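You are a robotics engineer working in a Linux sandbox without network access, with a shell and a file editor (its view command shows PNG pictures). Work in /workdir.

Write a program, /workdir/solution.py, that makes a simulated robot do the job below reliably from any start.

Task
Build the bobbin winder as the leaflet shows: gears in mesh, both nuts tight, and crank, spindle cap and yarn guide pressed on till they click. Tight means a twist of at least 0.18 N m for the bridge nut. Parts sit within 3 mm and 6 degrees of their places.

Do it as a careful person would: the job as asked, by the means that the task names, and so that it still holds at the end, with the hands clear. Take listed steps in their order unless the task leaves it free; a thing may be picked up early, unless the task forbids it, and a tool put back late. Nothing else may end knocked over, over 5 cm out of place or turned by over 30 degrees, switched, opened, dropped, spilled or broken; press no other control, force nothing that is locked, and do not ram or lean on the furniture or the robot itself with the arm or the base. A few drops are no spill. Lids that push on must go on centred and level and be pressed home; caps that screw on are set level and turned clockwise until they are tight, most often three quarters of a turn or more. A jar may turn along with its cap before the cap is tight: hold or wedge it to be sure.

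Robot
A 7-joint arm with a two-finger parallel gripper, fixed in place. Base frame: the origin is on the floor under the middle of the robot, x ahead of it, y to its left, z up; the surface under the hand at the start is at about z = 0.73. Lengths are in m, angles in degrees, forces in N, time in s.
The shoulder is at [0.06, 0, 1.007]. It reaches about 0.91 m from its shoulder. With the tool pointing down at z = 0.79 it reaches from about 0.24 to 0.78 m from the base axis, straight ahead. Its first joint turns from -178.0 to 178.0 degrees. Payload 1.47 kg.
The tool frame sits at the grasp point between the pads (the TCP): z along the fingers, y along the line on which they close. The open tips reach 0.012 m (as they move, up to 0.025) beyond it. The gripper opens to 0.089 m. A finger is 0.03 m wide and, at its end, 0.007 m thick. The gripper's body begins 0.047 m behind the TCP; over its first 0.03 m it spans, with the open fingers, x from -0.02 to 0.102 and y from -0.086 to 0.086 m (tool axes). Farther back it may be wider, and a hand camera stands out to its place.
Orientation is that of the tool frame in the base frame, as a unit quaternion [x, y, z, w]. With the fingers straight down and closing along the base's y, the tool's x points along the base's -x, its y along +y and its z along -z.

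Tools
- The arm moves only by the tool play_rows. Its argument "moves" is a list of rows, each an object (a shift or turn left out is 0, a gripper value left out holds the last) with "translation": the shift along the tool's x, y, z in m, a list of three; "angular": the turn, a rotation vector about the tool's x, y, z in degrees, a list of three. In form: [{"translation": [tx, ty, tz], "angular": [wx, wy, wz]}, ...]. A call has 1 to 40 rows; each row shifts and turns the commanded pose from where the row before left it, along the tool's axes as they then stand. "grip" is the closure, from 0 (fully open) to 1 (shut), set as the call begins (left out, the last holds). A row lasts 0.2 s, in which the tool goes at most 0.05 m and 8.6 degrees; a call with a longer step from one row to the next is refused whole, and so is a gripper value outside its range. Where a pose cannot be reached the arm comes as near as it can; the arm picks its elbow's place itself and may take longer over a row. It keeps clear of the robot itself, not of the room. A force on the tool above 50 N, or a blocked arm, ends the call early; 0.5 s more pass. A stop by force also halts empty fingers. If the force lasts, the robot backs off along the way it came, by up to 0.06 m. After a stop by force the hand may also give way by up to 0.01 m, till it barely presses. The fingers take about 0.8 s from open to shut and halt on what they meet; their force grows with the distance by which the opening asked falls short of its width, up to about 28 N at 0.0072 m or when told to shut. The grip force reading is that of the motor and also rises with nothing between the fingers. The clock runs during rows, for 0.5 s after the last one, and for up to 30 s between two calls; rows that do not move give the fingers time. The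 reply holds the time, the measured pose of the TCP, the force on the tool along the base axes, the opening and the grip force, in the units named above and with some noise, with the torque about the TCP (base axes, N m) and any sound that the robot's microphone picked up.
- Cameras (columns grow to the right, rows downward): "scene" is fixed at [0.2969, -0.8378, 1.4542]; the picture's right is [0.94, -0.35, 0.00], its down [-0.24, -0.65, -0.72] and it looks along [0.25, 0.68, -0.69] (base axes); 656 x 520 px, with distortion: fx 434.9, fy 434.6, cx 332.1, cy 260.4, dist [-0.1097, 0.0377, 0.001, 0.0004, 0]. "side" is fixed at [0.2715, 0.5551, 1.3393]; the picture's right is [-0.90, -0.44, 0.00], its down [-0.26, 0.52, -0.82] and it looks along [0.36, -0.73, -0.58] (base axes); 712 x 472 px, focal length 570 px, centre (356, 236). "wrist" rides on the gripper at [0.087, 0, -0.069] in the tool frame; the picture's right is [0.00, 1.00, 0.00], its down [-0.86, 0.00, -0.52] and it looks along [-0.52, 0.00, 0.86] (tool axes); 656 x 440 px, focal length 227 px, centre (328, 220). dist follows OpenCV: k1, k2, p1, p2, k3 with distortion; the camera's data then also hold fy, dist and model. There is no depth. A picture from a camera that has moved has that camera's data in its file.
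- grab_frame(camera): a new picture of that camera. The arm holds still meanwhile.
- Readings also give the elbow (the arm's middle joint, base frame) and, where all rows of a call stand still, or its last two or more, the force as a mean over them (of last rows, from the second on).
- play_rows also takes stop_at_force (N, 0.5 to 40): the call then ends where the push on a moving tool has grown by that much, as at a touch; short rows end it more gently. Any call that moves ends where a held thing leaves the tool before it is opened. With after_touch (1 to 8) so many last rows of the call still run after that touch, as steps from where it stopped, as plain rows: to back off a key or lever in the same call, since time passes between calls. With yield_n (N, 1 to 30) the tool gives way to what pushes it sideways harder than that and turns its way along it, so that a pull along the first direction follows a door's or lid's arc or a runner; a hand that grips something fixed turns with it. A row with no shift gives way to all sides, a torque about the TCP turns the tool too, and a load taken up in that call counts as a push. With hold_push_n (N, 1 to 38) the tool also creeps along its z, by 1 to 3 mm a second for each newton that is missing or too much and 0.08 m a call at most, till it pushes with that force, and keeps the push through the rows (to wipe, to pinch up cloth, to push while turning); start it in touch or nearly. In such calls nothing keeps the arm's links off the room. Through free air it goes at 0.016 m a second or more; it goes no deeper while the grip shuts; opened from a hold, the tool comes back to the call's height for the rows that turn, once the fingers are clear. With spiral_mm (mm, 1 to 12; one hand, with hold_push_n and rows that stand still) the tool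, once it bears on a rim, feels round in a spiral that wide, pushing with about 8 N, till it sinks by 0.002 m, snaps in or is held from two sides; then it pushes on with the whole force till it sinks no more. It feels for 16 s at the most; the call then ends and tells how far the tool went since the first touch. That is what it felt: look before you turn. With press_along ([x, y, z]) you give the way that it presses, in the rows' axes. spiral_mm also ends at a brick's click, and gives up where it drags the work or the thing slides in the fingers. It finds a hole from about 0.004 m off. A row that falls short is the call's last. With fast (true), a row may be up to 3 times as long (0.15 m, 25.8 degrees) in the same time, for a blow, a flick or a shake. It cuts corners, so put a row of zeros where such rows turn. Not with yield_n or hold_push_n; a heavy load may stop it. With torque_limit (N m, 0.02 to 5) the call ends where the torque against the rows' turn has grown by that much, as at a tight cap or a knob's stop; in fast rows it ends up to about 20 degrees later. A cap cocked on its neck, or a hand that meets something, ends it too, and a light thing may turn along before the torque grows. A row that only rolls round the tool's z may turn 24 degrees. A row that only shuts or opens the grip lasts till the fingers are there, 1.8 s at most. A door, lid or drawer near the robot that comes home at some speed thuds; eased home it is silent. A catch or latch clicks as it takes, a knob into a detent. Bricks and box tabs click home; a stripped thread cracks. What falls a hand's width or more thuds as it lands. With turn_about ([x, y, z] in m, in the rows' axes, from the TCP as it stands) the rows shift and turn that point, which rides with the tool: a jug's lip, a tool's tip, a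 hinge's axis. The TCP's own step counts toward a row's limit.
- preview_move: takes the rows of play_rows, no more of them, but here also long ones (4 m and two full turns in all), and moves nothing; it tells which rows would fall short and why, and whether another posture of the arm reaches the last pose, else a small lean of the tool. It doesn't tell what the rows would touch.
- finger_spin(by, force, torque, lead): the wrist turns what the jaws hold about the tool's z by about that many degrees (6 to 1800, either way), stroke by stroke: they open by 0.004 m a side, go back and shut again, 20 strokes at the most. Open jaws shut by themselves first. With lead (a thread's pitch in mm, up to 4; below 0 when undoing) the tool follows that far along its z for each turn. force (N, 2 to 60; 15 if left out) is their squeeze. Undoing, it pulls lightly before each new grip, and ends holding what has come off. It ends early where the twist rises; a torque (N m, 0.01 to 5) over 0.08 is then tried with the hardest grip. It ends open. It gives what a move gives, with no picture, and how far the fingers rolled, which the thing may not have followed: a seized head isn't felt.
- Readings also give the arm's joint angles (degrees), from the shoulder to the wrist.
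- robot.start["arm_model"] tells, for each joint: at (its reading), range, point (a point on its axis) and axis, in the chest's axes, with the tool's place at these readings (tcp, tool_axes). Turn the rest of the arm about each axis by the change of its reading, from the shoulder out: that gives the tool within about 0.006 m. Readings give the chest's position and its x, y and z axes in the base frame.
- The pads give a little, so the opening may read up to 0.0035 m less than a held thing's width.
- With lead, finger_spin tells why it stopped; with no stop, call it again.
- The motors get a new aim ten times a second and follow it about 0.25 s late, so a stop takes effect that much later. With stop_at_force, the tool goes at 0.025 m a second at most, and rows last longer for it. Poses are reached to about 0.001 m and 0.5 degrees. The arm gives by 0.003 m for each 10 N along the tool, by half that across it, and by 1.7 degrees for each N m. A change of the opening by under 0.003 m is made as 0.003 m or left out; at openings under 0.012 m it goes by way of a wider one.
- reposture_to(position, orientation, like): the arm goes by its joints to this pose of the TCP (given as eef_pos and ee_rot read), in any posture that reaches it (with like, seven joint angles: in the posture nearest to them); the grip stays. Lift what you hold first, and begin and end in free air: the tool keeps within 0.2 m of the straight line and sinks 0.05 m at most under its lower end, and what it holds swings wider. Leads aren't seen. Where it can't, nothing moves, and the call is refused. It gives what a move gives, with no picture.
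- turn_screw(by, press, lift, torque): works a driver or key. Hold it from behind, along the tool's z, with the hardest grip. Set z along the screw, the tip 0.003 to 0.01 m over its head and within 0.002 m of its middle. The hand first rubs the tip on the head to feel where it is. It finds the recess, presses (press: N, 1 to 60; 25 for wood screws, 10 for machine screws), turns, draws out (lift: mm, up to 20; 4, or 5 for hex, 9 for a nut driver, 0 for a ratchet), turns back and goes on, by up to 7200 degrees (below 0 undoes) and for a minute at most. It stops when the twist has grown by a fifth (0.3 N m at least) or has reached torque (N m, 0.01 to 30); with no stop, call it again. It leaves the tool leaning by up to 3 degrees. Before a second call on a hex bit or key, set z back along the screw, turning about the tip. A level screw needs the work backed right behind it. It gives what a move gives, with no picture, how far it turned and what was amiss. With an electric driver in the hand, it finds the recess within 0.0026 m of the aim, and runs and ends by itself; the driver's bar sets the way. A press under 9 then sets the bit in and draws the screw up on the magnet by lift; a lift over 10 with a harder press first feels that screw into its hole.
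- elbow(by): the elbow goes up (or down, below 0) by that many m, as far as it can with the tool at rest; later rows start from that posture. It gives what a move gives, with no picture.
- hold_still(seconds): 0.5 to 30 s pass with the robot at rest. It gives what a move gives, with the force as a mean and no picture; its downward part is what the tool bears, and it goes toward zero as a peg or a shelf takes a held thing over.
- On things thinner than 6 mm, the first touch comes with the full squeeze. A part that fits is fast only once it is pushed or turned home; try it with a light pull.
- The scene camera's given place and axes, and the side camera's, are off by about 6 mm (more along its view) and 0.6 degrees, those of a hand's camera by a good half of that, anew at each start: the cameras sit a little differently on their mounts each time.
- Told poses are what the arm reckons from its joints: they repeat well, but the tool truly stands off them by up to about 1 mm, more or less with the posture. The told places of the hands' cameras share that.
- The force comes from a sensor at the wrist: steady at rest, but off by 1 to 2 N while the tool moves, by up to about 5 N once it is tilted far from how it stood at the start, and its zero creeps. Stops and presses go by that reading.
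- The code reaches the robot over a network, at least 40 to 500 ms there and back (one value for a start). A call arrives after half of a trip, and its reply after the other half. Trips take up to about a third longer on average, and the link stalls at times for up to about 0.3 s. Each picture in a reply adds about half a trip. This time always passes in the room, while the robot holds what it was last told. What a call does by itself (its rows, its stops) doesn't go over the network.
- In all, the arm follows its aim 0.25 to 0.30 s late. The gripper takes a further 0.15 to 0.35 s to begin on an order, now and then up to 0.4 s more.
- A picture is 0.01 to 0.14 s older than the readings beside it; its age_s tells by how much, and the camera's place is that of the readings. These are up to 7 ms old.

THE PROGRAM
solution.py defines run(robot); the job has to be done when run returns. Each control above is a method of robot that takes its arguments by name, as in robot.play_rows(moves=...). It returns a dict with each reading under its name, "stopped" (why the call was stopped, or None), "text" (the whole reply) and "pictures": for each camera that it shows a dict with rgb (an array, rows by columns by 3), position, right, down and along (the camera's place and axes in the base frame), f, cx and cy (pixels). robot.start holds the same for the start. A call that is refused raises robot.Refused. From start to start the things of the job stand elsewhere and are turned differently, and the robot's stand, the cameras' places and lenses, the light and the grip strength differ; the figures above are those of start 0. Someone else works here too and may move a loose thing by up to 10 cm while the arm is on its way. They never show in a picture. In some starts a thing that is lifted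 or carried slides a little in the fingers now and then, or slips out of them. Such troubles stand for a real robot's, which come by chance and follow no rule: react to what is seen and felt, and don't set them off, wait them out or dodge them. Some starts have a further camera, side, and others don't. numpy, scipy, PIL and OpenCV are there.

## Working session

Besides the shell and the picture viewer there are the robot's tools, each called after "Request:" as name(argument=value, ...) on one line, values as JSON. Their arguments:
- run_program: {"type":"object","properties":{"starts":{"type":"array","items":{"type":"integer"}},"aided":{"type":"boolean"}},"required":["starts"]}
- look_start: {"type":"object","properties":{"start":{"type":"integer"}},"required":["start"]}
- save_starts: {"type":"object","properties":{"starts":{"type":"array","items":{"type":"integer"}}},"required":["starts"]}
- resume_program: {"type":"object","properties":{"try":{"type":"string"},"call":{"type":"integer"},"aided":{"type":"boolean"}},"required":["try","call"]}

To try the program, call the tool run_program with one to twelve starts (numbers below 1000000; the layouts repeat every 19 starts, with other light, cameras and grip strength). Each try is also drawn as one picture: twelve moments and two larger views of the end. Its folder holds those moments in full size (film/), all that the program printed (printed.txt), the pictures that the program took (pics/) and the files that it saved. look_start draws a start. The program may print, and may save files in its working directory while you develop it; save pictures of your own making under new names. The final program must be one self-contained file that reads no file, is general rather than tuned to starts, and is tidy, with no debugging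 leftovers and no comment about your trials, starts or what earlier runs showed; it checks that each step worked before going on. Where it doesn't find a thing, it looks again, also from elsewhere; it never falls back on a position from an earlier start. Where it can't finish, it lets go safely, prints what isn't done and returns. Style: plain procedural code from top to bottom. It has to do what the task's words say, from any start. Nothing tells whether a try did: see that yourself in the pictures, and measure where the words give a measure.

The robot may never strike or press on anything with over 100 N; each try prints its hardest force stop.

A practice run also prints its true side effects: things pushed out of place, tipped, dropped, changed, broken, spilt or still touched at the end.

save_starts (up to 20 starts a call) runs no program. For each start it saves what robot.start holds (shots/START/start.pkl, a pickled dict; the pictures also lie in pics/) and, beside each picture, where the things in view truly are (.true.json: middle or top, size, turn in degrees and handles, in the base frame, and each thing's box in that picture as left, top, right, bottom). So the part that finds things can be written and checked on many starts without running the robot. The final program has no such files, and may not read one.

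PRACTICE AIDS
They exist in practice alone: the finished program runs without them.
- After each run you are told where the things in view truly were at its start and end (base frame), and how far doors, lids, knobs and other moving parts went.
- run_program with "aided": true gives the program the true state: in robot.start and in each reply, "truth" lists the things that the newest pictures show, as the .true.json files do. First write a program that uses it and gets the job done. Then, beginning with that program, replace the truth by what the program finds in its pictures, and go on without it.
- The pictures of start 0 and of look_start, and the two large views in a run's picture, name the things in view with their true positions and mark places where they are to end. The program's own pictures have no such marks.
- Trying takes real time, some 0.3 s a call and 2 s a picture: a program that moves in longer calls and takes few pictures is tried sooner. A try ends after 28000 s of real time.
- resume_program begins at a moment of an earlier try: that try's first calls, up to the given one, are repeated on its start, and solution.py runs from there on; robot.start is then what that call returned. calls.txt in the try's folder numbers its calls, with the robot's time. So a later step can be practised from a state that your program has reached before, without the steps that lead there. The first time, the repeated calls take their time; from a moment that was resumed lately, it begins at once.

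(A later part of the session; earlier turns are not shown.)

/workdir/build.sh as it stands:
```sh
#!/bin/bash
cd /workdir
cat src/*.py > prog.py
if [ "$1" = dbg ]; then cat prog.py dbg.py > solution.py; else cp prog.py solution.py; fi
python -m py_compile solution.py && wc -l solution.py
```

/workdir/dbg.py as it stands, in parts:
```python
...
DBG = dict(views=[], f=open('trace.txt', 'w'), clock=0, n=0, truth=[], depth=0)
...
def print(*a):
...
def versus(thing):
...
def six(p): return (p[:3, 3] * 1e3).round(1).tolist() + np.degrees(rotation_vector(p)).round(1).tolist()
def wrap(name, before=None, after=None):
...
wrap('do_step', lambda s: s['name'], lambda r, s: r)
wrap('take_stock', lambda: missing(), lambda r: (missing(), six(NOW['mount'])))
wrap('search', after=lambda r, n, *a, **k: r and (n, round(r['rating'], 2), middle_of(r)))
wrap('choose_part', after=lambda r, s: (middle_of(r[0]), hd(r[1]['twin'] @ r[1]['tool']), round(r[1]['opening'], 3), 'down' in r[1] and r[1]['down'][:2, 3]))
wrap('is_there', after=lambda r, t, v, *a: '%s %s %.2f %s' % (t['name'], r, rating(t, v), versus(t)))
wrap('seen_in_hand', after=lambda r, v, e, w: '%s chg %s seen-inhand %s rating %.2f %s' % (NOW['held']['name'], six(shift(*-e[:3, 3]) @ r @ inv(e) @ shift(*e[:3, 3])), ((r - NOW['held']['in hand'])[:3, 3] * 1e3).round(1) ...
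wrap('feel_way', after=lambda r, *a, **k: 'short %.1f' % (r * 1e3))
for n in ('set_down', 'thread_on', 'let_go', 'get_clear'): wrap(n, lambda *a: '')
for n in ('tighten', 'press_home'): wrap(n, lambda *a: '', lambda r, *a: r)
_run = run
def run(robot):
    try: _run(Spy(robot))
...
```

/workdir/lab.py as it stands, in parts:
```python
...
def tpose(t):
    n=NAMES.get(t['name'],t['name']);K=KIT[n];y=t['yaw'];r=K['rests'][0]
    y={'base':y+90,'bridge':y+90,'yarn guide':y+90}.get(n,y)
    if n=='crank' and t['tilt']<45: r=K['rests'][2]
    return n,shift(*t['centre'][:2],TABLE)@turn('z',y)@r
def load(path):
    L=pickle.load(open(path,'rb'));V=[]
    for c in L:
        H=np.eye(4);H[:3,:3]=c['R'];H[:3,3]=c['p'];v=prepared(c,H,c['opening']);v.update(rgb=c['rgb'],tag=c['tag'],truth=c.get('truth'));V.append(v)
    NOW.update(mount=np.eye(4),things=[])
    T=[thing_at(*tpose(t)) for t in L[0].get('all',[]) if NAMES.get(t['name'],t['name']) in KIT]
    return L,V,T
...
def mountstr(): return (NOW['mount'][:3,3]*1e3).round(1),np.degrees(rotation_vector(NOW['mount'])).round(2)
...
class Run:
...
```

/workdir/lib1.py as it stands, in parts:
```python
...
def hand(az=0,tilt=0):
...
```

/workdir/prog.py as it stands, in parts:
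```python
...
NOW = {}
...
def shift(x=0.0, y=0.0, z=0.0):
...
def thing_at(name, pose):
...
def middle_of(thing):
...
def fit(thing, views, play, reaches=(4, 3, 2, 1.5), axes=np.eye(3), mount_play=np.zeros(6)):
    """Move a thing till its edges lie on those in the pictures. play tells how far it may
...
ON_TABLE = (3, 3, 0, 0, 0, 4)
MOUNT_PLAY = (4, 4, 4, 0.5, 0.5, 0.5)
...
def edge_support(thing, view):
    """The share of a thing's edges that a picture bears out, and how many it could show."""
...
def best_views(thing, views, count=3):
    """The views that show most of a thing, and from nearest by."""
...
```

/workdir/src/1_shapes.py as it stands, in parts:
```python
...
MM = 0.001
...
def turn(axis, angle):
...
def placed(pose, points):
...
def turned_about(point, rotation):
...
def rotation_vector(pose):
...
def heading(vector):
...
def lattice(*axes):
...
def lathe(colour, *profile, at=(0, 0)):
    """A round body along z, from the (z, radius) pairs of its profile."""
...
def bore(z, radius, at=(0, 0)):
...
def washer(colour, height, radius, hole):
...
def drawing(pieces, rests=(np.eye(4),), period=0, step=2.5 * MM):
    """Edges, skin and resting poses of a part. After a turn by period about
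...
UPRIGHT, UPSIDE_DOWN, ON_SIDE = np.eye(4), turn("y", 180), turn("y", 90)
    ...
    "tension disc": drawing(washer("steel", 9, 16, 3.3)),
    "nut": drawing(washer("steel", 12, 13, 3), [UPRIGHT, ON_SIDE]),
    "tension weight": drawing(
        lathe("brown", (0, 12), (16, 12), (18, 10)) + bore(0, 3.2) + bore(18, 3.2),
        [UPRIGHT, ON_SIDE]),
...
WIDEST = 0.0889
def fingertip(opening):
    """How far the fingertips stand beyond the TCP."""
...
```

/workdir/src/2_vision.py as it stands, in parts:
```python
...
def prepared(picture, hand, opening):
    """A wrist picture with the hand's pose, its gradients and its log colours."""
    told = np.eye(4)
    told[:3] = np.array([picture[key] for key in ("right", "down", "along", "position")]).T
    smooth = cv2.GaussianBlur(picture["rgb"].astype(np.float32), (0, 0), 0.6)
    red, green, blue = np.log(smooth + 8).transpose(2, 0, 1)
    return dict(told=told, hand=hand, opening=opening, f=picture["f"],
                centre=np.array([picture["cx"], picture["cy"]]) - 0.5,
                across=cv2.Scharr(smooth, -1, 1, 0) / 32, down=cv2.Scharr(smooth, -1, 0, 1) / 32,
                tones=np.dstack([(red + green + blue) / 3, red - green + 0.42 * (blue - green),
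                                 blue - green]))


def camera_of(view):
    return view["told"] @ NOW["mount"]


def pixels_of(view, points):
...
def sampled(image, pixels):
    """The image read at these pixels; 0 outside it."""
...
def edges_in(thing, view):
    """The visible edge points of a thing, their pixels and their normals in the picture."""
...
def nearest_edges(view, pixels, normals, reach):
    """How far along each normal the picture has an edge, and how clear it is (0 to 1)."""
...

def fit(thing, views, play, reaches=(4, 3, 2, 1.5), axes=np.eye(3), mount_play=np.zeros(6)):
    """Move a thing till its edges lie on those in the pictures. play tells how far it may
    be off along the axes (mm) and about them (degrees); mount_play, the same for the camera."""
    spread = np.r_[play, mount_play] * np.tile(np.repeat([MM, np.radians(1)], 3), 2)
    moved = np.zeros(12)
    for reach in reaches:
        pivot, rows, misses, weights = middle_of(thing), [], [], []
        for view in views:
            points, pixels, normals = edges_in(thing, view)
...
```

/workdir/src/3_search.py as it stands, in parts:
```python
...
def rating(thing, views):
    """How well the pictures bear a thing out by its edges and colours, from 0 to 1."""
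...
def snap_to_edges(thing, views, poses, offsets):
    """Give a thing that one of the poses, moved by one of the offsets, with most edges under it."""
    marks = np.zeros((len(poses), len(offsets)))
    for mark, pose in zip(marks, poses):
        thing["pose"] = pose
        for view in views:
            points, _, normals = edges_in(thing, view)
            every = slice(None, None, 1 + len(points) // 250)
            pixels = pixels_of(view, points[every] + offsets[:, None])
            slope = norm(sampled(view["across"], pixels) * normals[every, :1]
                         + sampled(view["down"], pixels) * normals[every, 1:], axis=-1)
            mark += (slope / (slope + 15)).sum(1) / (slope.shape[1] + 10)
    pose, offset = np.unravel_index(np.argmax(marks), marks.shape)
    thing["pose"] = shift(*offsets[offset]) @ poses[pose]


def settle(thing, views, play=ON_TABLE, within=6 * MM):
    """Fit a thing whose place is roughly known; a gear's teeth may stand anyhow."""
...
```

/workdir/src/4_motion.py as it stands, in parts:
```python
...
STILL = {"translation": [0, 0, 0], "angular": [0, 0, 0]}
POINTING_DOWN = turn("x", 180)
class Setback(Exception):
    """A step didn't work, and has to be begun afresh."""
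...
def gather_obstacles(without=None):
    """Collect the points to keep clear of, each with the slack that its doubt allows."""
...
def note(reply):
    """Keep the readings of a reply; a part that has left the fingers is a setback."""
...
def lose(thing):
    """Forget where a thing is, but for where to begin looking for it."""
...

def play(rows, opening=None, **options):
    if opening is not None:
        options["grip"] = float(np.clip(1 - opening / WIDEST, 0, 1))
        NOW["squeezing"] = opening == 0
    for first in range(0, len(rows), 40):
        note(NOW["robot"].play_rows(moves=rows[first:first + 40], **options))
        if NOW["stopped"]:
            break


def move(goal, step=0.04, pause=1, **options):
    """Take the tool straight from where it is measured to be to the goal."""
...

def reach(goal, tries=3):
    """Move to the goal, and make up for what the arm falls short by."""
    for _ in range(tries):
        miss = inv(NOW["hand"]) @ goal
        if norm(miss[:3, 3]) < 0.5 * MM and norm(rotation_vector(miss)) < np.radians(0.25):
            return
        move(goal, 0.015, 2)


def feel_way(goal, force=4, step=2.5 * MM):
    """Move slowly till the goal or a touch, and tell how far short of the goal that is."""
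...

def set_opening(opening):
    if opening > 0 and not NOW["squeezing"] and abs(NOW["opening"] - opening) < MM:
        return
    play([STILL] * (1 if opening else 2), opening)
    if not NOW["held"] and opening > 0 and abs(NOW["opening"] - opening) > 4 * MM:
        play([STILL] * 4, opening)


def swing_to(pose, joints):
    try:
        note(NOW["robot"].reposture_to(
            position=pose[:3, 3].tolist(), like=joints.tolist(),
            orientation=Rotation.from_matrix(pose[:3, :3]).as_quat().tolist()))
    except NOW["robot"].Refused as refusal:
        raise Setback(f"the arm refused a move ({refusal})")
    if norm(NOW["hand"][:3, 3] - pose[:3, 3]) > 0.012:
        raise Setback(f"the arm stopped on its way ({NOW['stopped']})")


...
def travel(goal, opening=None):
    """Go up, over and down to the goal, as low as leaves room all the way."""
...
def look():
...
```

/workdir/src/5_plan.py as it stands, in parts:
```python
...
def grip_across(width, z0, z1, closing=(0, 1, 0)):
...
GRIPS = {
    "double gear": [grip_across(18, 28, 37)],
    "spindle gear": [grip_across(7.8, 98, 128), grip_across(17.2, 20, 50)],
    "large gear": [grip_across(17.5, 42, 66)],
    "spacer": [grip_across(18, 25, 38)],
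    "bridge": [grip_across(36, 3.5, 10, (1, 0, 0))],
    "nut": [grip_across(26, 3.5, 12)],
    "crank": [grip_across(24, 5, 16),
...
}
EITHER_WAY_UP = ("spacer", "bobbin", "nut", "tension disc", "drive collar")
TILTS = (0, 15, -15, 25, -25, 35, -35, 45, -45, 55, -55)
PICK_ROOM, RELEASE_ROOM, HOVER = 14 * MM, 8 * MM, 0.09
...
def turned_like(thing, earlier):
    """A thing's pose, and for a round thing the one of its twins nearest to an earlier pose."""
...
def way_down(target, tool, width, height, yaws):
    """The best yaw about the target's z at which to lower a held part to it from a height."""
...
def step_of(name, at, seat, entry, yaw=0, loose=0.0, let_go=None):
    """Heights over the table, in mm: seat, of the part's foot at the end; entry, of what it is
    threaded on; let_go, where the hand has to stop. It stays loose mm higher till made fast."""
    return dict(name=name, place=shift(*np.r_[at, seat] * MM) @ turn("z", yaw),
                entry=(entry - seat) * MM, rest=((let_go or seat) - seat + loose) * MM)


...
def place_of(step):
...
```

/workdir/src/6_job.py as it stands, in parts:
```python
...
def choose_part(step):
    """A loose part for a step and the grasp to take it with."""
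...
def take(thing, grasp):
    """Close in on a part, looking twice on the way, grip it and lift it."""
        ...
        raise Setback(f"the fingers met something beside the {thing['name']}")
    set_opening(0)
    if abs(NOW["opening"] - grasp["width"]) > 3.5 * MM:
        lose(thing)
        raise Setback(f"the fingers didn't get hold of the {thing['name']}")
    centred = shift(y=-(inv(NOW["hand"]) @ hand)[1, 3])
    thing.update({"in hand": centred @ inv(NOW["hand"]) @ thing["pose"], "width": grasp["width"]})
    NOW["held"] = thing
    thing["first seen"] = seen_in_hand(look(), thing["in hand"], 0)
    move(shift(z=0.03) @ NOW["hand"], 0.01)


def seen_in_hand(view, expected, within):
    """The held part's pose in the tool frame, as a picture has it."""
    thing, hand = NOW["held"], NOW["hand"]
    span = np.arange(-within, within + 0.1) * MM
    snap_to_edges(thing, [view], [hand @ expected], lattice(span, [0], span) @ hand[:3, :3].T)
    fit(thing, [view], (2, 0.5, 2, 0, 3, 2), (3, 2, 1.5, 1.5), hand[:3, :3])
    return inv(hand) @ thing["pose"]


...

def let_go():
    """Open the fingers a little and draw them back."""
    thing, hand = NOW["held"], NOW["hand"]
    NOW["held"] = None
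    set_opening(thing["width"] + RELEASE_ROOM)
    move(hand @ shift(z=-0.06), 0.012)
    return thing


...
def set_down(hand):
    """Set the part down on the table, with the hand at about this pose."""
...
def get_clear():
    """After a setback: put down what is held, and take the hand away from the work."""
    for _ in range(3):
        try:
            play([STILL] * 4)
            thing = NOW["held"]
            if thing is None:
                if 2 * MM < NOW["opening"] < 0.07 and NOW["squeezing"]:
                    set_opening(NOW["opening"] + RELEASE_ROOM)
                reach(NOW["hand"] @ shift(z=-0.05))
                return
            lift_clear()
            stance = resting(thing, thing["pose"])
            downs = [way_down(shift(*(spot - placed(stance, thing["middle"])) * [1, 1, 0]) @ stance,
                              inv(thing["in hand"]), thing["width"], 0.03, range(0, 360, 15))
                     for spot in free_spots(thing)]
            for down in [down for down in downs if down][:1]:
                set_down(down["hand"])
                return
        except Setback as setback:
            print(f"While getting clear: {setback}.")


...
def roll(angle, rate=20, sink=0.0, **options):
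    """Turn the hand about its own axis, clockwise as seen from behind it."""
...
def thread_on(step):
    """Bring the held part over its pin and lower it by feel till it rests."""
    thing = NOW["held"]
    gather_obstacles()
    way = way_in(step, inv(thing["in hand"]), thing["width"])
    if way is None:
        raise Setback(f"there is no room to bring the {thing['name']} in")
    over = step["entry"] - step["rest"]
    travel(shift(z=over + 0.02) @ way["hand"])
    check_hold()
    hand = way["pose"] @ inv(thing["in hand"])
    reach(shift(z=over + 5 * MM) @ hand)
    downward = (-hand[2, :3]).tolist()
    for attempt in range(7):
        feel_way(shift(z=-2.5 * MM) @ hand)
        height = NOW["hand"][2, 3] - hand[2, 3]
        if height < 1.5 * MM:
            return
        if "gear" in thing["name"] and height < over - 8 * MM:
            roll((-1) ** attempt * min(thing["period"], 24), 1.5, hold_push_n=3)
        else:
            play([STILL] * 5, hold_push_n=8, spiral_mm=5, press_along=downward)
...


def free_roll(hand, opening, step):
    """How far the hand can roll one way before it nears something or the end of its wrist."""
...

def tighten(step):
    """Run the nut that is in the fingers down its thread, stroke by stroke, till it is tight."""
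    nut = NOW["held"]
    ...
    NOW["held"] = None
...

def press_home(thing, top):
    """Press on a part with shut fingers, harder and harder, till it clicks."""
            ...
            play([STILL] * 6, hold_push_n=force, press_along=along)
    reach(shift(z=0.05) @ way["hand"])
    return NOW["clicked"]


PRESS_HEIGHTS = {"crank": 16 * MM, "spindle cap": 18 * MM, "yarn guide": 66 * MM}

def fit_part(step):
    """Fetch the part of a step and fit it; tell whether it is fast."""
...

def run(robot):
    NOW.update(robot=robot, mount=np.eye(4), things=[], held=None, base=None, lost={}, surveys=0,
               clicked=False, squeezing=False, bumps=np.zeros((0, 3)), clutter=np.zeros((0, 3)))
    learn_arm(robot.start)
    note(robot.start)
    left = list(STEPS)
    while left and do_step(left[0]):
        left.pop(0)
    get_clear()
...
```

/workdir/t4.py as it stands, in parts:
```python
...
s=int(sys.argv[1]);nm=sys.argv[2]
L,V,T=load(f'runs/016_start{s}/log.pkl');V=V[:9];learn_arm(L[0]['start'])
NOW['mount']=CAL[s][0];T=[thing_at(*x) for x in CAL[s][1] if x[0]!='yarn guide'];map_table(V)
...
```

```bash
cd /workdir && export OMP_NUM_THREADS=1 OPENBLAS_NUM_THREADS=1 && cat > t5.py <<'E'
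from lab import *
CAL=pickle.load(open('cal.pkl','rb'))
for s in map(int,sys.argv[1:]):
    L,V,T=load(f'runs/016_start{s}/log.pkl')
    A=np.vstack([np.c_[v['hand'][:3,:3],np.eye(3)] for v in V]);b=np.concatenate([v['told'][:3,3]-v['hand'][:3,3] for v in V]);x=np.linalg.lstsq(A,b,rcond=None)[0]
    print(s,(x*1e3).round(2),((b-A@x).std()*1e3).round(2))
    for mode in (0,1):
        W=[dict(v,told=shift(*-x[3:]*mode)@v['told']) for v in V[:13]]
        NOW['mount']=CAL[s][0];U=[thing_at(*y) for y in CAL[s][1] if y[0] not in('yarn guide','crank')];NOW['things']=U
        base=[t for t in U if t['name']=='base'][0]
        for k in range(2): fit(base,W,(3,3,0,0,0,1),(3,2,1.5,1.5),mount_play=MOUNT_PLAY)
        E=[];S=[]
        for t in U:
            bv=W if t is base else best_views(t,W);fit(t,bv,ON_TABLE,(2,1.5,1.5));tt=min([y for y in T if y['name']==t['name']],key=lambda y:norm(middle_of(y)-middle_of(t)));E.append((middle_of(t)-middle_of(tt))[:2]*1e3)
            S.append(np.mean([edge_support(t,v)[0] for v in bv]))
        E=np.array(E);print('   ',mode,mountstr(),'mean err',E.mean(0).round(2),'sd',E.std(0).round(2),'support %.3f'%np.mean(S))
E
(python t5.py 19 20 21 22 23 > /tmp/a.txt 2>&1 &  python t5.py 24 25 26 27 28 > /tmp/b.txt 2>&1; wait); cat /tmp/a.txt /tmp/b.txt | sed 's/array//g'
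```

```text
19 [ 86.81   0.1  -69.51  -0.3    0.73   0.71] 0.27
    0 (([-0.9,  4.2,  7.4]), ([ 0.04, -0.34, -0.11])) mean err [-0.82  1.21] sd [0.41 0.51] support 0.574
    1 (([-0.8,  4.6,  6.7]), ([ 0.09, -0.34, -0.11])) mean err [-0.54  0.48] sd [0.44 0.55] support 0.570
20 [ 86.63  -0.06 -69.27  -0.5    0.14   0.77] 0.26
    0 (([-0.5,  2.6,  1.3]), ([-0.34,  0.21, -0.01])) mean err [-0.29 -0.14] sd [0.37 0.56] support 0.589
    1 (([-0.4,  2.7,  0.5]), ([-0.34,  0.2 , -0.01])) mean err [ 0.14 -0.25] sd [0.42 0.55] support 0.589
21 [ 86.49  -0.03 -69.28   0.17  -0.55   1.07] 0.38
    0 (([ 3.1, -0.2,  0.7]), ([ 0.05,  0.16, -0.05])) mean err [ 0.44 -0.22] sd [0.43 0.31] support 0.634
    1 (([ 3.1,  0.4, -0. ]), ([ 0.1 ,  0.19, -0.05])) mean err [0.07 0.34] sd [0.42 0.28] support 0.640
22 [ 86.43   0.01 -69.24   0.27  -0.71   0.94] 0.31
    0 (([-0.9, -1.7, -1.8]), ([-0.1 , -0.04, -0.23])) mean err [-0.17 -0.77] sd [0.34 0.47] support 0.636
    1 (([-0.9, -1.5, -2.7]), ([-0.09, -0.04, -0.22])) mean err [-0.49 -0.09] sd [0.34 0.49] support 0.631
23 [ 86.72   0.02 -69.38   0.69  -0.05   0.82] 0.39
    0 (([ 0.3, -1.1,  5.5]), ([-0.18, -0.01, -0.08])) mean err [ 0.57 -0.64] sd [0.54 0.41] support 0.630
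    1 (([ 0.2, -0.4,  4.9]), ([-0.09, -0.  , -0.07])) mean err [-0.23 -0.57] sd [0.53 0.31] support 0.627
24 [ 86.65   0.13 -69.22   0.73  -0.07   1.05] 0.37
    0 (([ 1.9,  2.4, -1.7]), ([ 0.19, -0.31,  0.23])) mean err [ 0.52 -0.03] sd [0.4  0.47] support 0.662
    1 (([ 1.9,  3. , -2.5]), ([ 0.27, -0.3 ,  0.22])) mean err [-0.33  0.01] sd [0.4  0.46] support 0.663
25 [ 87.02  -0.01 -69.55  -0.29   0.59   0.51] 0.4
    0 (([0.4, 5. , 4.6]), ([-0.08,  0.18, -0.25])) mean err [-0.32  0.41] sd [0.48 0.26] support 0.657
    1 (([0.4, 5.3, 4.2]), ([-0.05,  0.18, -0.25])) mean err [-0.1  -0.21] sd [0.49 0.26] support 0.657
26 [ 86.51  -0.11 -69.34  -0.25  -0.02   0.67] 0.36
    0 (([-2.5,  2.6, -3. ]), ([-0.11,  0.08, -0.09])) mean err [0.08 0.13] sd [0.32 0.41] support 0.667
    1 (([-2.5,  3. , -3.6]), ([-0.08,  0.09, -0.08])) mean err [0.21 0.1 ] sd [0.34 0.37] support 0.667
27 [ 86.67   0.12 -69.3    0.44  -0.72   0.77] 0.38
    0 (([-2.8, -0.2,  5.6]), ([-0.03,  0.26,  0.31])) mean err [-0.44 -0.14] sd [0.53 0.33] support 0.646
    1 (([-2.7, -0.1,  4.9]), ([-0.05,  0.25,  0.31])) mean err [-1.01  0.61] sd [0.5 0.3] support 0.647
28 [ 86.86   0.08 -69.65   0.46  -0.56   0.79] 0.37
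    0 (([ 3.1,  0.1, -0.8]), ([-0.11,  0.09,  0.19])) mean err [ 0.17 -0.51] sd [0.59 0.36] support 0.645
    1 (([ 3.1,  0.4, -1.4]), ([-0.09,  0.1 ,  0.18])) mean err [-0.39  0.03] sd [0.55 0.34] support 0.648
```

```bash
cd /workdir && python - <<'E'
p='src/1_shapes.py';s=open(p).read()
s=s.replace('''    "nut": drawing(washer("steel", 12, 13, 3), [UPRIGHT, ON_SIDE]),''','''    "nut": drawing(
        lathe("steel", (0, 7), (4, 7), (4, 13), (12, 13)) + bore(0, 3) + bore(12, 3),
        [UPRIGHT, ON_SIDE]),''')
open(p,'w').write(s)

p='src/2_vision.py';s=open(p).read()
s=s.replace('''    told = np.eye(4)
    told[:3] = np.array([picture[key] for key in ("right", "down", "along", "position")]).T
    smooth''','''    smooth''')
s=s.replace('''dict(told=told, hand=hand, ''','''dict(hand=hand, ''')
s=s.replace('''def camera_of(view):
    return view["told"] @ NOW["mount"]
''','''def learn_mount(picture):
    """Where the camera is said to sit on the hand."""
    camera = np.eye(4)
    camera[:3] = np.array([picture[key] for key in ("right", "down", "along", "position")]).T
    NOW["mount"] = inv(NOW["hand"]) @ camera


def camera_of(view):
    return view["hand"] @ NOW["mount"]
''')
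s=s.replace('''def fit(thing, views,''','''def edge_strength(view, pixels, normals):
    """How plain an edge the picture has at these pixels, across these normals (0 to 1)."""
    slope = norm(sampled(view["across"], pixels) * normals[:, :1]
                 + sampled(view["down"], pixels) * normals[:, 1:], axis=-1)
    return slope / (slope + 15)


def fit(thing, views,''')
open(p,'w').write(s)

p='src/3_search.py';s=open(p).read()
s=s.replace('''            slope = norm(sampled(view["across"], pixels) * normals[every, :1]
                         + sampled(view["down"], pixels) * normals[every, 1:], axis=-1)
            mark += (slope / (slope + 15)).sum(1) / (slope.shape[1] + 10)
''','''            mark += edge_strength(view, pixels, normals[every]).sum(1) / (pixels.shape[1] + 10)
''')
open(p,'w').write(s)

p='src/4_motion.py';s=open(p).read()
s=s.replace('''        NOW["squeezing"] = opening == 0
''','')
s=s.replace('''def play(rows, opening=None, **options):
    if opening is not None:
        options["grip"] = float(np.clip(1 - opening / WIDEST, 0, 1))
''','''def play(rows, **options):
''')
a=s.index('def set_opening');b=s.index('def swing_to')
s=s[:a]+'''def set_opening(opening):
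    grip = float(np.clip(1 - opening / WIDEST, 0, 1))
    if grip != NOW["grip"]:
        NOW["grip"] = grip
        play([STILL], grip=grip)
    if opening > 0 and abs(NOW["opening"] - opening) > 4 * MM:
        play([STILL] * 4, grip=grip)


'''+s[b:]
s=s.replace("def reach(goal, tries=3):","def reach(goal, tries=2):").replace("norm(miss[:3, 3]) < 0.5 * MM and norm(rotation_vector(miss)) < np.radians(0.25)","norm(miss[:3, 3]) < 0.7 * MM and norm(rotation_vector(miss)) < np.radians(0.3)")
open(p,'w').write(s)

p='src/5_plan.py';s=open(p).read()
s=s.replace('"nut": [grip_across(26, 3.5, 12)]','"nut": [grip_across(26, 4.5, 12)]')
s=s.replace('("spacer", "bobbin", "nut", "tension disc", "drive collar")','("spacer", "bobbin")')
open(p,'w').write(s)

p='src/6_job.py';s=open(p).read()
s=s.replace('''    thing["first seen"] = seen_in_hand(look(), thing["in hand"], 0)
''','''    thing["marks"] = marks_in_hand(look())
''')
a=s.index('def seen_in_hand');b=s.index('def let_go')
s=s[:a]+'''def marks_in_hand(view):
    """The held part's plain edges: points in the tool frame, normals in the picture, and how far
    along these the picture has them."""
    thing = NOW["held"]
    thing["pose"] = view["hand"] @ thing["in hand"]
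    points, pixels, normals = edges_in(thing, view)
    misses, clear = nearest_edges(view, pixels, normals, 2)
    plain = np.flatnonzero(clear > 0.3)
    plain = plain[::1 + len(plain) // 200]
    return placed(inv(view["hand"]), points[plain]), normals[plain], misses[plain, None]


def slide_in_hand(view):
    """How the part has slid and turned between the pads since its marks were taken."""
    points, normals, misses = NOW["held"]["marks"]
    pads = np.array([0, 0, fingertip(NOW["opening"]) - 0.008])
    span = np.arange(-14, 14.1, 0.7) * MM
    offsets = lattice(span, [0], span)
    sideways = norm(np.cross(offsets, view["hand"][2, :3]), axis=1)
    doubt = 4 * norm(offsets, axis=1) + 6 * sideways + 0.03 * offsets.any(1)
    best, best_mark = np.eye(4), 0
    for angle in np.arange(-24, 24.1, 1.5) if len(points) > 15 else ():
        turned = turned_about(pads, turn("y", angle))
        pixels = pixels_of(view, placed(view["hand"], placed(turned, points) + offsets[:, None]))
        marks = (edge_strength(view, pixels + misses * normals, normals).mean(1)
                 - doubt - 0.004 * abs(angle) - 0.02 * (angle != 0))
        if marks.max() > best_mark:
            best, best_mark = shift(*offsets[np.argmax(marks)]) @ turned, marks.max()
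    return best


def check_hold():
    view, thing = look(), NOW["held"]
    slid = slide_in_hand(view)
    if norm(slid - np.eye(4)) > MM:
        thing["in hand"] = slid @ thing["in hand"]
        thing["marks"] = marks_in_hand(view)


'''+s[b:]
s=s.replace("span = np.arange(-14, 14.1, 0.7) * MM","span = np.arange(-20, 21) * 0.7 * MM")
s=s.replace('''                if 2 * MM < NOW["opening"] < 0.07 and NOW["squeezing"]:
                    set_opening(NOW["opening"] + RELEASE_ROOM)
''','''                if NOW["grip"] == 1:
                    set_opening(NOW["opening"] + RELEASE_ROOM)
''')
s=s.replace('''        feel_way(shift(z=-2.5 * MM) @ hand)
        height = NOW["hand"][2, 3] - hand[2, 3]
        if height < 1.5 * MM:
            return
''','''        feel_way(shift(z=-4 * MM) @ hand)
        height = NOW["hand"][2, 3] - hand[2, 3]
        if height < -3 * MM and not step["falls"]:
            break
        if height < 4 * MM:
            return
''')
a=s.index('def tighten');b=s.index('def press_home')
s=s[:a]+'''def tighten(nut):
    """Run a nut down its thread, stroke by stroke, till the twist is high enough."""
    width = GRIPS["nut"][0]["width"]
    opening = width + RELEASE_ROOM
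    gather_obstacles(nut)
    way = way_down(nut["pose"] @ shift(z=3.5 * MM + fingertip(width)), POINTING_DOWN, width, 0.03,
                   np.arange(0, 360, 30) - heading((inv(NOW["base"]["pose"]) @ nut["pose"])[:, 0]))
    if way is None:
        raise Setback("there is no room to turn the nut")
    travel(shift(z=0.025) @ way["hand"], opening)
    if feel_way(way["hand"], step=4 * MM) > 3 * MM:
        raise Setback("the fingers met something beside the nut")
    ahead, back = free_roll(way["hand"], opening, 3), free_roll(way["hand"], opening, -3)
    end, stroke, twist = way["hand"] @ turn("z", ahead), max(ahead - back, 20), 0
    roll(ahead)
    for _ in range(int(3000 / stroke) + 2):
        reach(end, 1)
        angle = stroke if twist < 0.05 else min(stroke, 45)
        roll(-angle)
        set_opening(0)
        if abs(NOW["opening"] - width) > 3.5 * MM:
            lose(nut)
            raise Setback("the nut isn't on its stud")
        roll(angle, 12, sink=MM)
        loaded = NOW["twist"]
        set_opening(opening)
        before, twist = twist, NOW["twist"] - loaded
        if twist > 0.21 or min(before, twist) > 0.1:
            break
    move(shift(z=0.06) @ NOW["hand"], 0.012)
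    if twist < 0.18:
        raise Setback("the nut isn't tight")


'''+s[b:]
s=s.replace('''    reach(shift(z=0.05) @ way["hand"])
    return NOW["clicked"]
''','''    reach(shift(z=0.05) @ way["hand"], 3)
    if not NOW["clicked"]:
        raise Setback(f"the {thing['name']} hasn't clicked")
''')
a=s.index('def fit_part');b=s.index('def run(')
s=s[:a]+'''def sits_at(thing, pose):
    """Whether a part that has been let go is seen at its place."""
    thing["pose"] = pose
    view = look()
    settle(thing, [view], (1.5, 1.5, 1.5, 0, 0, 2), 2 * MM)
    return rating(thing, [view]) > 0 and norm((thing["pose"] - pose)[:3, 3]) < 14 * MM


def put_in_place(step):
    """Fetch the part of a step, by way of the table if need be, and put it on its pin."""
    for _ in range(4):
        thing, grasp = choose_part(step)
        take(thing, grasp)
        if "down" not in grasp:
            break
        set_down(grasp["down"] @ grasp["tool"])
    else:
        raise Setback(f"the {thing['name']} can't be taken the right way")
    NOW["clicked"] = False
    thread_on(step)
    let_go()
    seat = turned_like(dict(thing, pose=place_of(step)), thing["pose"])
    if not sits_at(thing, shift(z=step["loose"]) @ seat):
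        lose(thing)
        raise Setback(f"the {thing['name']} isn't seen at its place")
    thing.update(pose=turned_like(dict(thing, pose=seat), thing["pose"]), fitted=True, step=step)


def do_step(step):
    for _ in range(8):
        try:
            if not any(thing.get("step") is step for thing in NOW["things"]):
                put_in_place(step)
            thing = next(thing for thing in NOW["things"] if thing.get("step") is step)
            if step["name"] == "nut":
                tighten(thing)
            elif step["name"] in PRESS_HEIGHTS:
                press_home(thing, PRESS_HEIGHTS[step["name"]])
            return True
        except Setback as setback:
            print(f"Beginning again: {setback}.")
            get_clear()
    return False


'''+s[b:]
s=s.replace("mount=np.eye(4), things=[]","things=[]").replace("squeezing=False","grip=None")
s=s.replace('''    note(robot.start)
''','''    note(robot.start)
    learn_mount(robot.start["pictures"]["wrist"])
    NOW["told"] = NOW["mount"]
''').replace('''    NOW["told"] = NOW["mount"]
''','')
open(p,'w').write(s)
p='src/5_plan.py';s=open(p).read()
s=s.replace('''                entry=(entry - seat) * MM, rest=((let_go or seat) - seat + loose) * MM)''','''                entry=(entry - seat) * MM, loose=loose * MM, falls=let_go is not None,
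                rest=((let_go or seat) - seat + loose) * MM)''')
open(p,'w').write(s)

s=open('dbg.py').read()
a=s.index("wrap('seen_in_hand'");b=s.index("wrap('feel_way'")
s=s[:a]+'''def held_err():
    t = NOW['held']; return versus(dict(t, pose=NOW['hand'] @ t['in hand']))
wrap('marks_in_hand', after=lambda r, v: '%s n %d miss %.2f %s' % (NOW['held']['name'], len(r[0]), np.abs(r[2]).mean(), held_err()))
wrap('slide_in_hand', after=lambda r, v: '%s %s %s' % (NOW['held']['name'], six(r) if norm(r - np.eye(4)) > 1e-4 else 'none', held_err()))
wrap('sits_at', after=lambda r, t, p: '%s %s rating %.2f off %s %s' % (t['name'], r, rating(t, [DBG['view']]), ((t['pose'] - p)[:3, 3] * 1e3).round(1), versus(t)))
'''+s[b:]
s=s.replace("six(NOW['mount'])","six(inv(DBG['m0']) @ NOW['mount'])").replace("_run = run\n","wrap('learn_mount', after=lambda r, p: DBG.update(m0=NOW['mount']))\n_run = run\n")
s=s.replace("(n, round(r['rating'], 2), middle_of(r))","'%s %.2f %s' % (n, r['rating'], middle_of(r))")
open('dbg.py','w').write(s)
E
cat > t5.py <<'E'
from lab import *
R=Run('018')
s=R.L['start'];h=shift(*s['eef_pos']);h[:3,:3]=Rotation.from_quat(s['ee_rot']).as_matrix();NOW['hand']=h
learn_mount(json.load(open(R.d+'/pics/000_wrist.json')));C=shift(0,-.0009,0)@NOW['mount']
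H=[v['n'] for v in R.V if v['held']]
for a,b in zip(H,H[1:]):
    if b-a>6: continue
    v=R.view(a);NOW['mount']=M=C@NOW['mount'];t=NOW['held'];t['in hand']=inv(v['hand'])@t['pose'];t['marks']=marks_in_hand(v)
    w=R.view(b,False);t0=time.time();r=slide_in_hand(w)
    p,n,m=t['marks'];f=lambda u:edge_strength(u,pixels_of(u,placed(u['hand'],p))+m*n,n).mean()
    print(a,b,t['name'],len(p),'%.2f %.2f'%(f(v),f(w)),(r[:3,3]*1e3).round(1),np.degrees(rotation_vector(r)).round(1),'%.1f'%(time.time()-t0))
E
export OMP_NUM_THREADS=1; python t5.py; ./build.sh dbg
```

```text
105 110 double gear 188 0.71 0.69 [0. 0. 0.] [0. 0. 0.] 1.5
131 135 spindle gear 46 0.57 0.63 [0. 0. 0.] [0. 0. 0.] 0.3
152 157 spindle gear 179 0.52 0.53 [0. 0. 0.] [0. 0. 0.] 1.2
207 212 spindle gear 180 0.49 0.55 [0. 0. 0.] [0. 0. 0.] 1.3
257 262 spindle gear 168 0.50 0.54 [0. 0. 0.] [0. 0. 0.] 1.0
312 317 spindle gear 158 0.49 0.55 [0. 0. 0.] [0. 0. 0.] 1.0
365 370 spindle gear 172 0.50 0.53 [0. 0. 0.] [0. 0. 0.] 1.2
420 425 spindle gear 169 0.51 0.52 [0. 0. 0.] [0. 0. 0.] 1.1
471 476 spindle gear 174 0.50 0.55 [0. 0. 0.] [0. 0. 0.] 1.2
497 502 large gear 181 0.64 0.65 [0. 0. 0.] [0. 0. 0.] 1.4
524 529 spacer 57 0.67 0.71 [0. 0. 0.] [0. 0. 0.] 0.4
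548 553 spacer 58 0.56 0.46 [0. 0. 0.] [0. 0. 0.] 0.4
576 581 bridge 185 0.72 0.56 [0. 0. 0.] [0. 0. 0.] 1.4
603 608 nut 61 0.73 0.72 [0. 0. 0.] [0. 0. 0.] 0.4
1738 solution.py
```

Request:
run_program(starts=[19,20,21,22,23,24], aided=true)

```text
start 19: the program ran to its end; ended at 1332 s after 781 calls; force stops 0; side effects: none; picture: runs/019_start19/film.png
truly, at the start (base frame, m): spindle gear middle [0.881, 0.115, 0.8], turned -85.0 degrees; double gear middle [0.657, 0.035, 0.748], turned 17.0 degrees; large gear middle [0.547, 0.18, 0.77], turned -1.0 degrees; spacer middle [0.743, -0.128, 0.749], turned 8.0 degrees; spacer middle [0.452, -0.125, 0.749], turned -8.0 degrees; bridge middle [0.677, -0.188, 0.735], turned 85.0 degrees; drive collar middle [0.614, -0.414, 0.736], turned -91.0 degrees; wooden bobbin middle [0.548, -0.513, 0.763], turned 70.0 degrees; tension disc middle [0.43, -0.558, 0.734], turned 52.0 degrees; tension weight middle [0.496, -0.396, 0.739], turned 40.0 degrees; bridge nut middle [0.424, -0.194, 0.736], turned 1.0 degrees; bridge nut middle [0.368, -0.32, 0.736], turned -118.0 degrees; crank middle [0.382, -0.426, 0.741], turned 22.0 degrees; spindle cap middle [0.56, -0.459, 0.739], turned -166.0 degrees; yarn guide middle [0.639, -0.496, 0.738], turned 14.0 degrees; winder base middle [0.563, -0.19, 0.766], turned -90.0 degrees
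truly, at the end (base frame, m): spindle gear middle [0.562, -0.231, 0.81], turned -147.0 degrees; double gear middle [0.563, -0.178, 0.758], turned -21.0 degrees; large gear middle [0.562, -0.118, 0.778], turned -32.0 degrees; spacer middle [0.562, -0.271, 0.759], turned 129.0 degrees; spacer middle [0.563, -0.055, 0.759], turned -82.0 degrees; bridge middle [0.563, -0.164, 0.783], turned -90.0 degrees; drive collar middle [0.562, -0.231, 0.798], turned -90.0 degrees; wooden bobbin middle [0.563, -0.231, 0.837], turned 84.0 degrees; tension disc middle [0.534, -0.32, 0.774], turned 37.0 degrees; tension weight middle [0.534, -0.32, 0.788], turned 55.0 degrees; bridge nut middle [0.562, -0.055, 0.794], turned -10.0 degrees; bridge nut middle [0.562, -0.272, 0.794], turned 169.0 degrees; crank middle [0.563, -0.138, 0.826], turned -89.0 degrees; spindle cap middle [0.562, -0.231, 0.88], turned -149.0 degrees; yarn guide middle [0.59, -0.32, 0.775], turned -109.0 degrees; winder base middle [0.562, -0.19, 0.766], turned -90.0 degrees
[877] Beginning again: the nut isn't tight.
[952] Beginning again: the arm refused a move (it found no way there; nothing moved).
[1331] The bobbin winder is built.

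start 20: the program ran to its end; ended at 1543 s after 901 calls; force stops 0; side effects: none; picture: runs/019_start20/film.png
truly, at the start (base frame, m): spindle gear middle [0.457, -0.043, 0.8], turned -110.0 degrees; double gear middle [0.729, 0.145, 0.748], turned -88.0 degrees; large gear middle [0.488, 0.25, 0.768], turned 28.0 degrees; spacer middle [0.743, 0.074, 0.749], turned -129.0 degrees; spacer middle [0.643, 0.411, 0.749], turned -100.0 degrees; bridge middle [0.702, -0.091, 0.735], turned -89.0 degrees; drive collar middle [0.593, -0.269, 0.736], turned 131.0 degrees; wooden bobbin middle [0.742, -0.431, 0.763], turned -158.0 degrees; tension disc middle [0.596, -0.448, 0.734], turned -66.0 degrees; tension weight middle [0.619, -0.35, 0.739], turned 38.0 degrees; bridge nut middle [0.502, -0.131, 0.736], turned 11.0 degrees; bridge nut middle [0.835, -0.287, 0.736], turned -141.0 degrees; crank middle [0.45, -0.411, 0.741], turned 160.0 degrees; spindle cap middle [0.504, -0.346, 0.739], turned -52.0 degrees; yarn guide middle [0.42, -0.288, 0.738], turned -147.0 degrees; winder base middle [0.613, -0.04, 0.766], turned -90.0 degrees
truly, at the end (base frame, m): spindle gear middle [0.614, -0.08, 0.81], turned -125.0 degrees; double gear middle [0.614, -0.028, 0.758], turned -101.0 degrees; large gear middle [0.613, 0.032, 0.778], turned 15.0 degrees; spacer middle [0.614, 0.095, 0.759], turned -38.0 degrees; spacer middle [0.614, -0.122, 0.759], turned -70.0 degrees; bridge middle [0.614, -0.013, 0.783], turned -90.0 degrees; drive collar middle [0.614, -0.08, 0.798], turned 176.0 degrees; wooden bobbin middle [0.614, -0.081, 0.837], turned 157.0 degrees; tension disc middle [0.585, -0.17, 0.774], turned -36.0 degrees; tension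 weight middle [0.619, -0.35, 0.739], turned 38.0 degrees; bridge nut middle [0.613, 0.095, 0.794], turned 75.0 degrees; bridge nut middle [0.614, -0.122, 0.794], turned 146.0 degrees; crank middle [0.613, 0.012, 0.826], turned -91.0 degrees; spindle cap middle [0.614, -0.08, 0.88], turned -20.0 degrees; yarn guide middle [0.74, -0.048, 0.738], turned -32.0 degrees; winder base middle [0.613, -0.04, 0.766], turned -90.0 degrees
[53] Beginning again: the double gear can't be reached.
[258] Beginning again: the large gear doesn't go home.
[973] Beginning again: the nut isn't tight.
[1341] Beginning again: the yarn guide hasn't clicked.
[1367] Beginning again: the yarn guide hasn't clicked.
[1395] Beginning again: the yarn guide hasn't clicked.
[1422] Beginning again: the yarn guide hasn't clicked.
[1449] Beginning again: the yarn guide hasn't clicked.
[1476] Beginning again: the yarn guide hasn't clicked.
[1504] Beginning again: the yarn guide hasn't clicked.
[1534] Beginning again: the yarn guide hasn't clicked.
[1542] Not done: yarn guide, tension weight.

start 21: the program ran to its end; ended at 1600 s after 891 calls; force stops 0; side effects: none; picture: runs/019_start21/film.png
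truly, at the start (base frame, m): spindle gear middle [0.391, 0.195, 0.8], turned -68.0 degrees; double gear middle [0.56, 0.312, 0.748], turned -75.0 degrees; large gear middle [0.354, 0.096, 0.768], turned -8.0 degrees; spacer middle [0.554, 0.204, 0.749], turned 141.0 degrees; spacer middle [0.612, 0.23, 0.749], turned 20.0 degrees; bridge middle [0.697, -0.028, 0.735], turned 76.0 degrees; drive collar middle [0.813, -0.326, 0.736], turned 161.0 degrees; wooden bobbin middle [0.666, -0.469, 0.763], turned -177.0 degrees; tension disc middle [0.623, -0.208, 0.734], turned -99.0 degrees; tension weight middle [0.686, -0.318, 0.739], turned 117.0 degrees; bridge nut middle [0.576, -0.368, 0.736], turned 176.0 degrees; bridge nut middle [0.442, -0.216, 0.736], turned -64.0 degrees; crank middle [0.447, -0.013, 0.741], turned 112.0 degrees; spindle cap middle [0.502, -0.358, 0.739], turned -129.0 degrees; yarn guide middle [0.515, -0.195, 0.738], turned -8.0 degrees
truly, at the end (base frame, m): spindle gear middle [0.565, -0.028, 0.81], turned -114.0 degrees; double gear middle [0.565, 0.024, 0.758], turned -81.0 degrees; large gear middle [0.564, 0.084, 0.778], turned -11.0 degrees; spacer middle [0.564, 0.147, 0.759], turned -158.0 degrees; spacer middle [0.565, -0.069, 0.759], turned 50.0 degrees; bridge middle [0.563, 0.039, 0.783], turned -90.0 degrees; drive collar middle [0.565, -0.028, 0.798], turned 114.0 degrees; wooden bobbin middle [0.565, -0.029, 0.837], turned -112.0 degrees; tension disc middle [0.538, -0.118, 0.774], turned -52.0 degrees; tension weight middle [0.537, -0.118, 0.788], turned 161.0 degrees; bridge nut middle [0.565, -0.07, 0.794], turned 180.0 degrees; bridge nut middle [0.563, 0.147, 0.794], turned 29.0 degrees; crank middle [0.563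, 0.064, 0.826], turned -92.0 degrees; spindle cap middle [0.565, -0.028, 0.88], turned -89.0 degrees; yarn guide middle [0.593, -0.118, 0.775], turned 19.0 degrees; winder base middle [0.564, 0.012, 0.766], turned -90.0 degrees
[536] Beginning again: the nut isn't tight.
[914] Beginning again: the nut isn't tight.
[943] Beginning again: the nut isn't tight.
[1024] Beginning again: something is no longer where it was.
[1080] Beginning again: the arm refused a move (it found no way there; nothing moved).
[1600] The bobbin winder is built.

start 22: the program ran to its end; ended at 869 s after 450 calls; force stops 0; side effects: none; picture: runs/019_start22/film.png
truly, at the start (base frame, m): spindle gear middle [0.419, 0.386, 0.8], turned -87.0 degrees; double gear middle [0.398, 0.084, 0.748], turned -57.0 degrees; large gear middle [0.454, 0.271, 0.768], turned -50.0 degrees; spacer middle [0.696, 0.345, 0.749], turned -131.0 degrees; spacer middle [0.72, 0.075, 0.749], turned 114.0 degrees; bridge middle [0.657, 0.043, 0.735], turned -86.0 degrees; drive collar middle [0.702, -0.115, 0.736], turned -67.0 degrees; wooden bobbin middle [0.637, -0.295, 0.763], turned 4.0 degrees; tension disc middle [0.745, -0.271, 0.734], turned 41.0 degrees; tension weight middle [0.501, -0.288, 0.739], turned 125.0 degrees; bridge nut middle [0.437, -0.221, 0.736], turned -150.0 degrees; bridge nut middle [0.522, -0.231, 0.736], turned -155.0 degrees; crank middle [0.381, -0.049, 0.741], turned -110.0 degrees; spindle cap middle [0.612, -0.238, 0.739], turned 135.0 degrees; yarn guide middle [0.863, -0.306, 0.738], turned -106.0 degrees; winder base middle [0.563, 0.01, 0.766], turned -90.0 degrees
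truly, at the end (base frame, m): spindle gear middle [0.562, -0.043, 0.81], turned -132.0 degrees; double gear middle [0.562, 0.01, 0.758], turned -48.0 degrees; large gear middle [0.561, 0.069, 0.778], turned -65.0 degrees; spacer middle [0.562, -0.084, 0.759], turned -112.0 degrees; spacer middle [0.562, 0.132, 0.759], turned -155.0 degrees; bridge middle [0.562, 0.025, 0.783], turned -90.0 degrees; drive collar middle [0.702, -0.115, 0.736], turned -67.0 degrees; wooden bobbin middle [0.637, -0.295, 0.763], turned 4.0 degrees; tension disc middle [0.745, -0.271, 0.734], turned 41.0 degrees; tension weight middle [0.501, -0.288, 0.739], turned 125.0 degrees; bridge nut middle [0.561, 0.132, 0.794], turned -21.0 degrees; bridge nut middle [0.564, -0.266, 0.736], turned -155.0 degrees; crank middle [0.381, -0.049, 0.741], turned -110.0 degrees; spindle cap middle [0.612, -0.238, 0.739], turned 135.0 degrees; yarn guide middle [0.863, -0.306, 0.738], turned -106.0 degrees; winder base middle [0.562, -0.003, 0.766], turned -90.0 degrees
[117] Beginning again: the double gear slipped out of the fingers.
[550] Beginning again: something is no longer where it was.
[806] Beginning again: the nut isn't tight.
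[818] Beginning again: the fingers met something beside the nut.
[826] Beginning again: the fingers met something beside the nut.
[835] Beginning again: the fingers met something beside the nut.
[844] Beginning again: the fingers met something beside the nut.
[852] Beginning again: the fingers met something beside the nut.
[861] Beginning again: the fingers met something beside the nut.
[868] Not done: nut, nut, crank, drive collar, bobbin, spindle cap, tension disc, yarn guide, tension weight.

start 23: the program ran to its end; ended at 2031 s after 1106 calls; force stops 0; side effects: none; picture: runs/019_start23/film.png
truly, at the start (base frame, m): spindle gear middle [0.515, 0.126, 0.8], turned 55.0 degrees; double gear middle [0.663, 0.055, 0.748], turned 24.0 degrees; large gear middle [0.338, 0.094, 0.768], turned 24.0 degrees; spacer middle [0.772, 0.056, 0.749], turned -17.0 degrees; spacer middle [0.683, 0.247, 0.749], turned -13.0 degrees; bridge middle [0.732, -0.139, 0.735], turned -97.0 degrees; drive collar middle [0.419, -0.548, 0.736], turned -107.0 degrees; wooden bobbin middle [0.635, -0.577, 0.763], turned -110.0 degrees; tension disc middle [0.773, -0.438, 0.734], turned 133.0 degrees; tension weight middle [0.35, -0.522, 0.739], turned 52.0 degrees; bridge nut middle [0.414, -0.125, 0.736], turned -134.0 degrees; bridge nut middle [0.589, -0.679, 0.736], turned 161.0 degrees; crank middle [0.531, -0.417, 0.741], turned 22.0 degrees; spindle cap middle [0.317, -0.339, 0.739], turned 150.0 degrees; yarn guide middle [0.71, -0.326, 0.738], turned 50.0 degrees; winder base middle [0.563, -0.19, 0.766], turned -90.0 degrees
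truly, at the end (base frame, m): spindle gear middle [0.563, -0.231, 0.81], turned 11.0 degrees; double gear middle [0.562, -0.178, 0.758], turned -11.0 degrees; large gear middle [0.563, -0.118, 0.778], turned -8.0 degrees; spacer middle [0.563, -0.272, 0.759], turned 42.0 degrees; spacer middle [0.563, -0.055, 0.759], turned 62.0 degrees; bridge middle [0.563, -0.163, 0.783], turned -90.0 degrees; drive collar middle [0.563, -0.231, 0.798], turned -76.0 degrees; wooden bobbin middle [0.563, -0.231, 0.837], turned -155.0 degrees; tension disc middle [0.534, -0.32, 0.775], turned 160.0 degrees; tension weight middle [0.534, -0.32, 0.788], turned 83.0 degrees; bridge nut middle [0.563, -0.055, 0.794], turned -115.0 degrees; bridge nut middle [0.562, -0.272, 0.794], turned 115.0 degrees; crank middle [0.563, -0.138, 0.826], turned -90.0 degrees; spindle cap middle [0.563, -0.231, 0.88], turned -170.0 degrees; yarn guide middle [0.59, -0.32, 0.775], turned -134.0 degrees; winder base middle [0.562, -0.19, 0.766], turned -90.0 degrees
[309] Beginning again: something is no longer where it was.
[1108] Beginning again: the nut isn't tight.
[1139] Beginning again: the nut isn't tight.
[1177] Beginning again: the nut isn't tight.
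[1207] Beginning again: the nut isn't tight.
[1237] Beginning again: the nut isn't tight.
[1268] Beginning again: the nut isn't tight.
[1299] Beginning again: the nut isn't tight.
[1373] Beginning again: the arm refused a move (it found no way there; nothing moved).
[1756] Beginning again: the tension disc slipped out of the fingers.
[2031] The bobbin winder is built.

start 24: the program ran to its end; ended at 1707 s after 976 calls; force stops 0; side effects: none; picture: runs/019_start24/film.png
truly, at the start (base frame, m): spindle gear middle [0.468, 0.402, 0.8], turned -175.0 degrees; double gear middle [0.689, 0.347, 0.748], turned -155.0 degrees; large gear middle [0.427, 0.156, 0.768], turned -108.0 degrees; spacer middle [0.719, 0.191, 0.749], turned -50.0 degrees; spacer middle [0.713, 0.474, 0.749], turned -90.0 degrees; bridge middle [0.683, 0.038, 0.735], turned 87.0 degrees; drive collar middle [0.461, 0.035, 0.736], turned 7.0 degrees; wooden bobbin middle [0.632, -0.162, 0.763], turned -7.0 degrees; tension disc middle [0.518, -0.094, 0.734], turned -63.0 degrees; tension weight middle [0.47, -0.159, 0.739], turned -156.0 degrees; bridge nut middle [0.531, -0.246, 0.736], turned -28.0 degrees; bridge nut middle [0.7, -0.209, 0.736], turned 25.0 degrees; crank middle [0.733, -0.286, 0.741], turned -145.0 degrees; spindle cap middle [0.42, -0.117, 0.739], turned -35.0 degrees; yarn guide middle [0.387, -0.06, 0.738], turned -95.0 degrees; winder base middle [0.563, 0.11, 0.766], turned -90.0 degrees
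truly, at the end (base frame, m): spindle gear middle [0.563, 0.07, 0.81], turned 160.0 degrees; double gear middle [0.563, 0.123, 0.758], turned 147.0 degrees; large gear middle [0.563, 0.182, 0.778], turned -110.0 degrees; spacer middle [0.564, 0.246, 0.759], turned 25.0 degrees; spacer middle [0.563, 0.029, 0.759], turned -74.0 degrees; bridge middle [0.564, 0.137, 0.783], turned -90.0 degrees; drive collar middle [0.461, 0.035, 0.736], turned 7.0 degrees; wooden bobbin middle [0.632, -0.162, 0.763], turned -7.0 degrees; tension disc middle [0.518, -0.094, 0.734], turned -63.0 degrees; tension weight middle [0.47, -0.159, 0.739], turned -156.0 degrees; bridge nut middle [0.563, 0.028, 0.794], turned 95.0 degrees; bridge nut middle [0.563, 0.245, 0.794], turned 133.0 degrees; crank middle [0.541, -0.244, 0.741], turned 105.0 degrees; spindle cap middle [0.42, -0.117, 0.739], turned -35.0 degrees; yarn guide middle [0.387, -0.06, 0.738], turned -95.0 degrees; winder base middle [0.563, 0.11, 0.766], turned -90.0 degrees
truly, parts that move: light switch rocker turns from -7 (shut) to 7 (open) degrees: 7 at the start, 7 to 7 on the way, 7 at the end
[240] Beginning again: the spacer stands a little elsewhere.
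[608] Beginning again: the nut slipped out of the fingers.
[1150] Beginning again: the arm refused a move (it found no way there; nothing moved).
[1238] Beginning again: something is no longer where it was.
[1314] Beginning again: something is no longer where it was.
[1389] Beginning again: something is no longer where it was.
[1465] Beginning again: something is no longer where it was.
[1541] Beginning again: something is no longer where it was.
[1620] Beginning again: something is no longer where it was.
[1697] Beginning again: something is no longer where it was.
[1706] Not done: crank, drive collar, bobbin, spindle cap, tension disc, yarn guide, tension weight.
```

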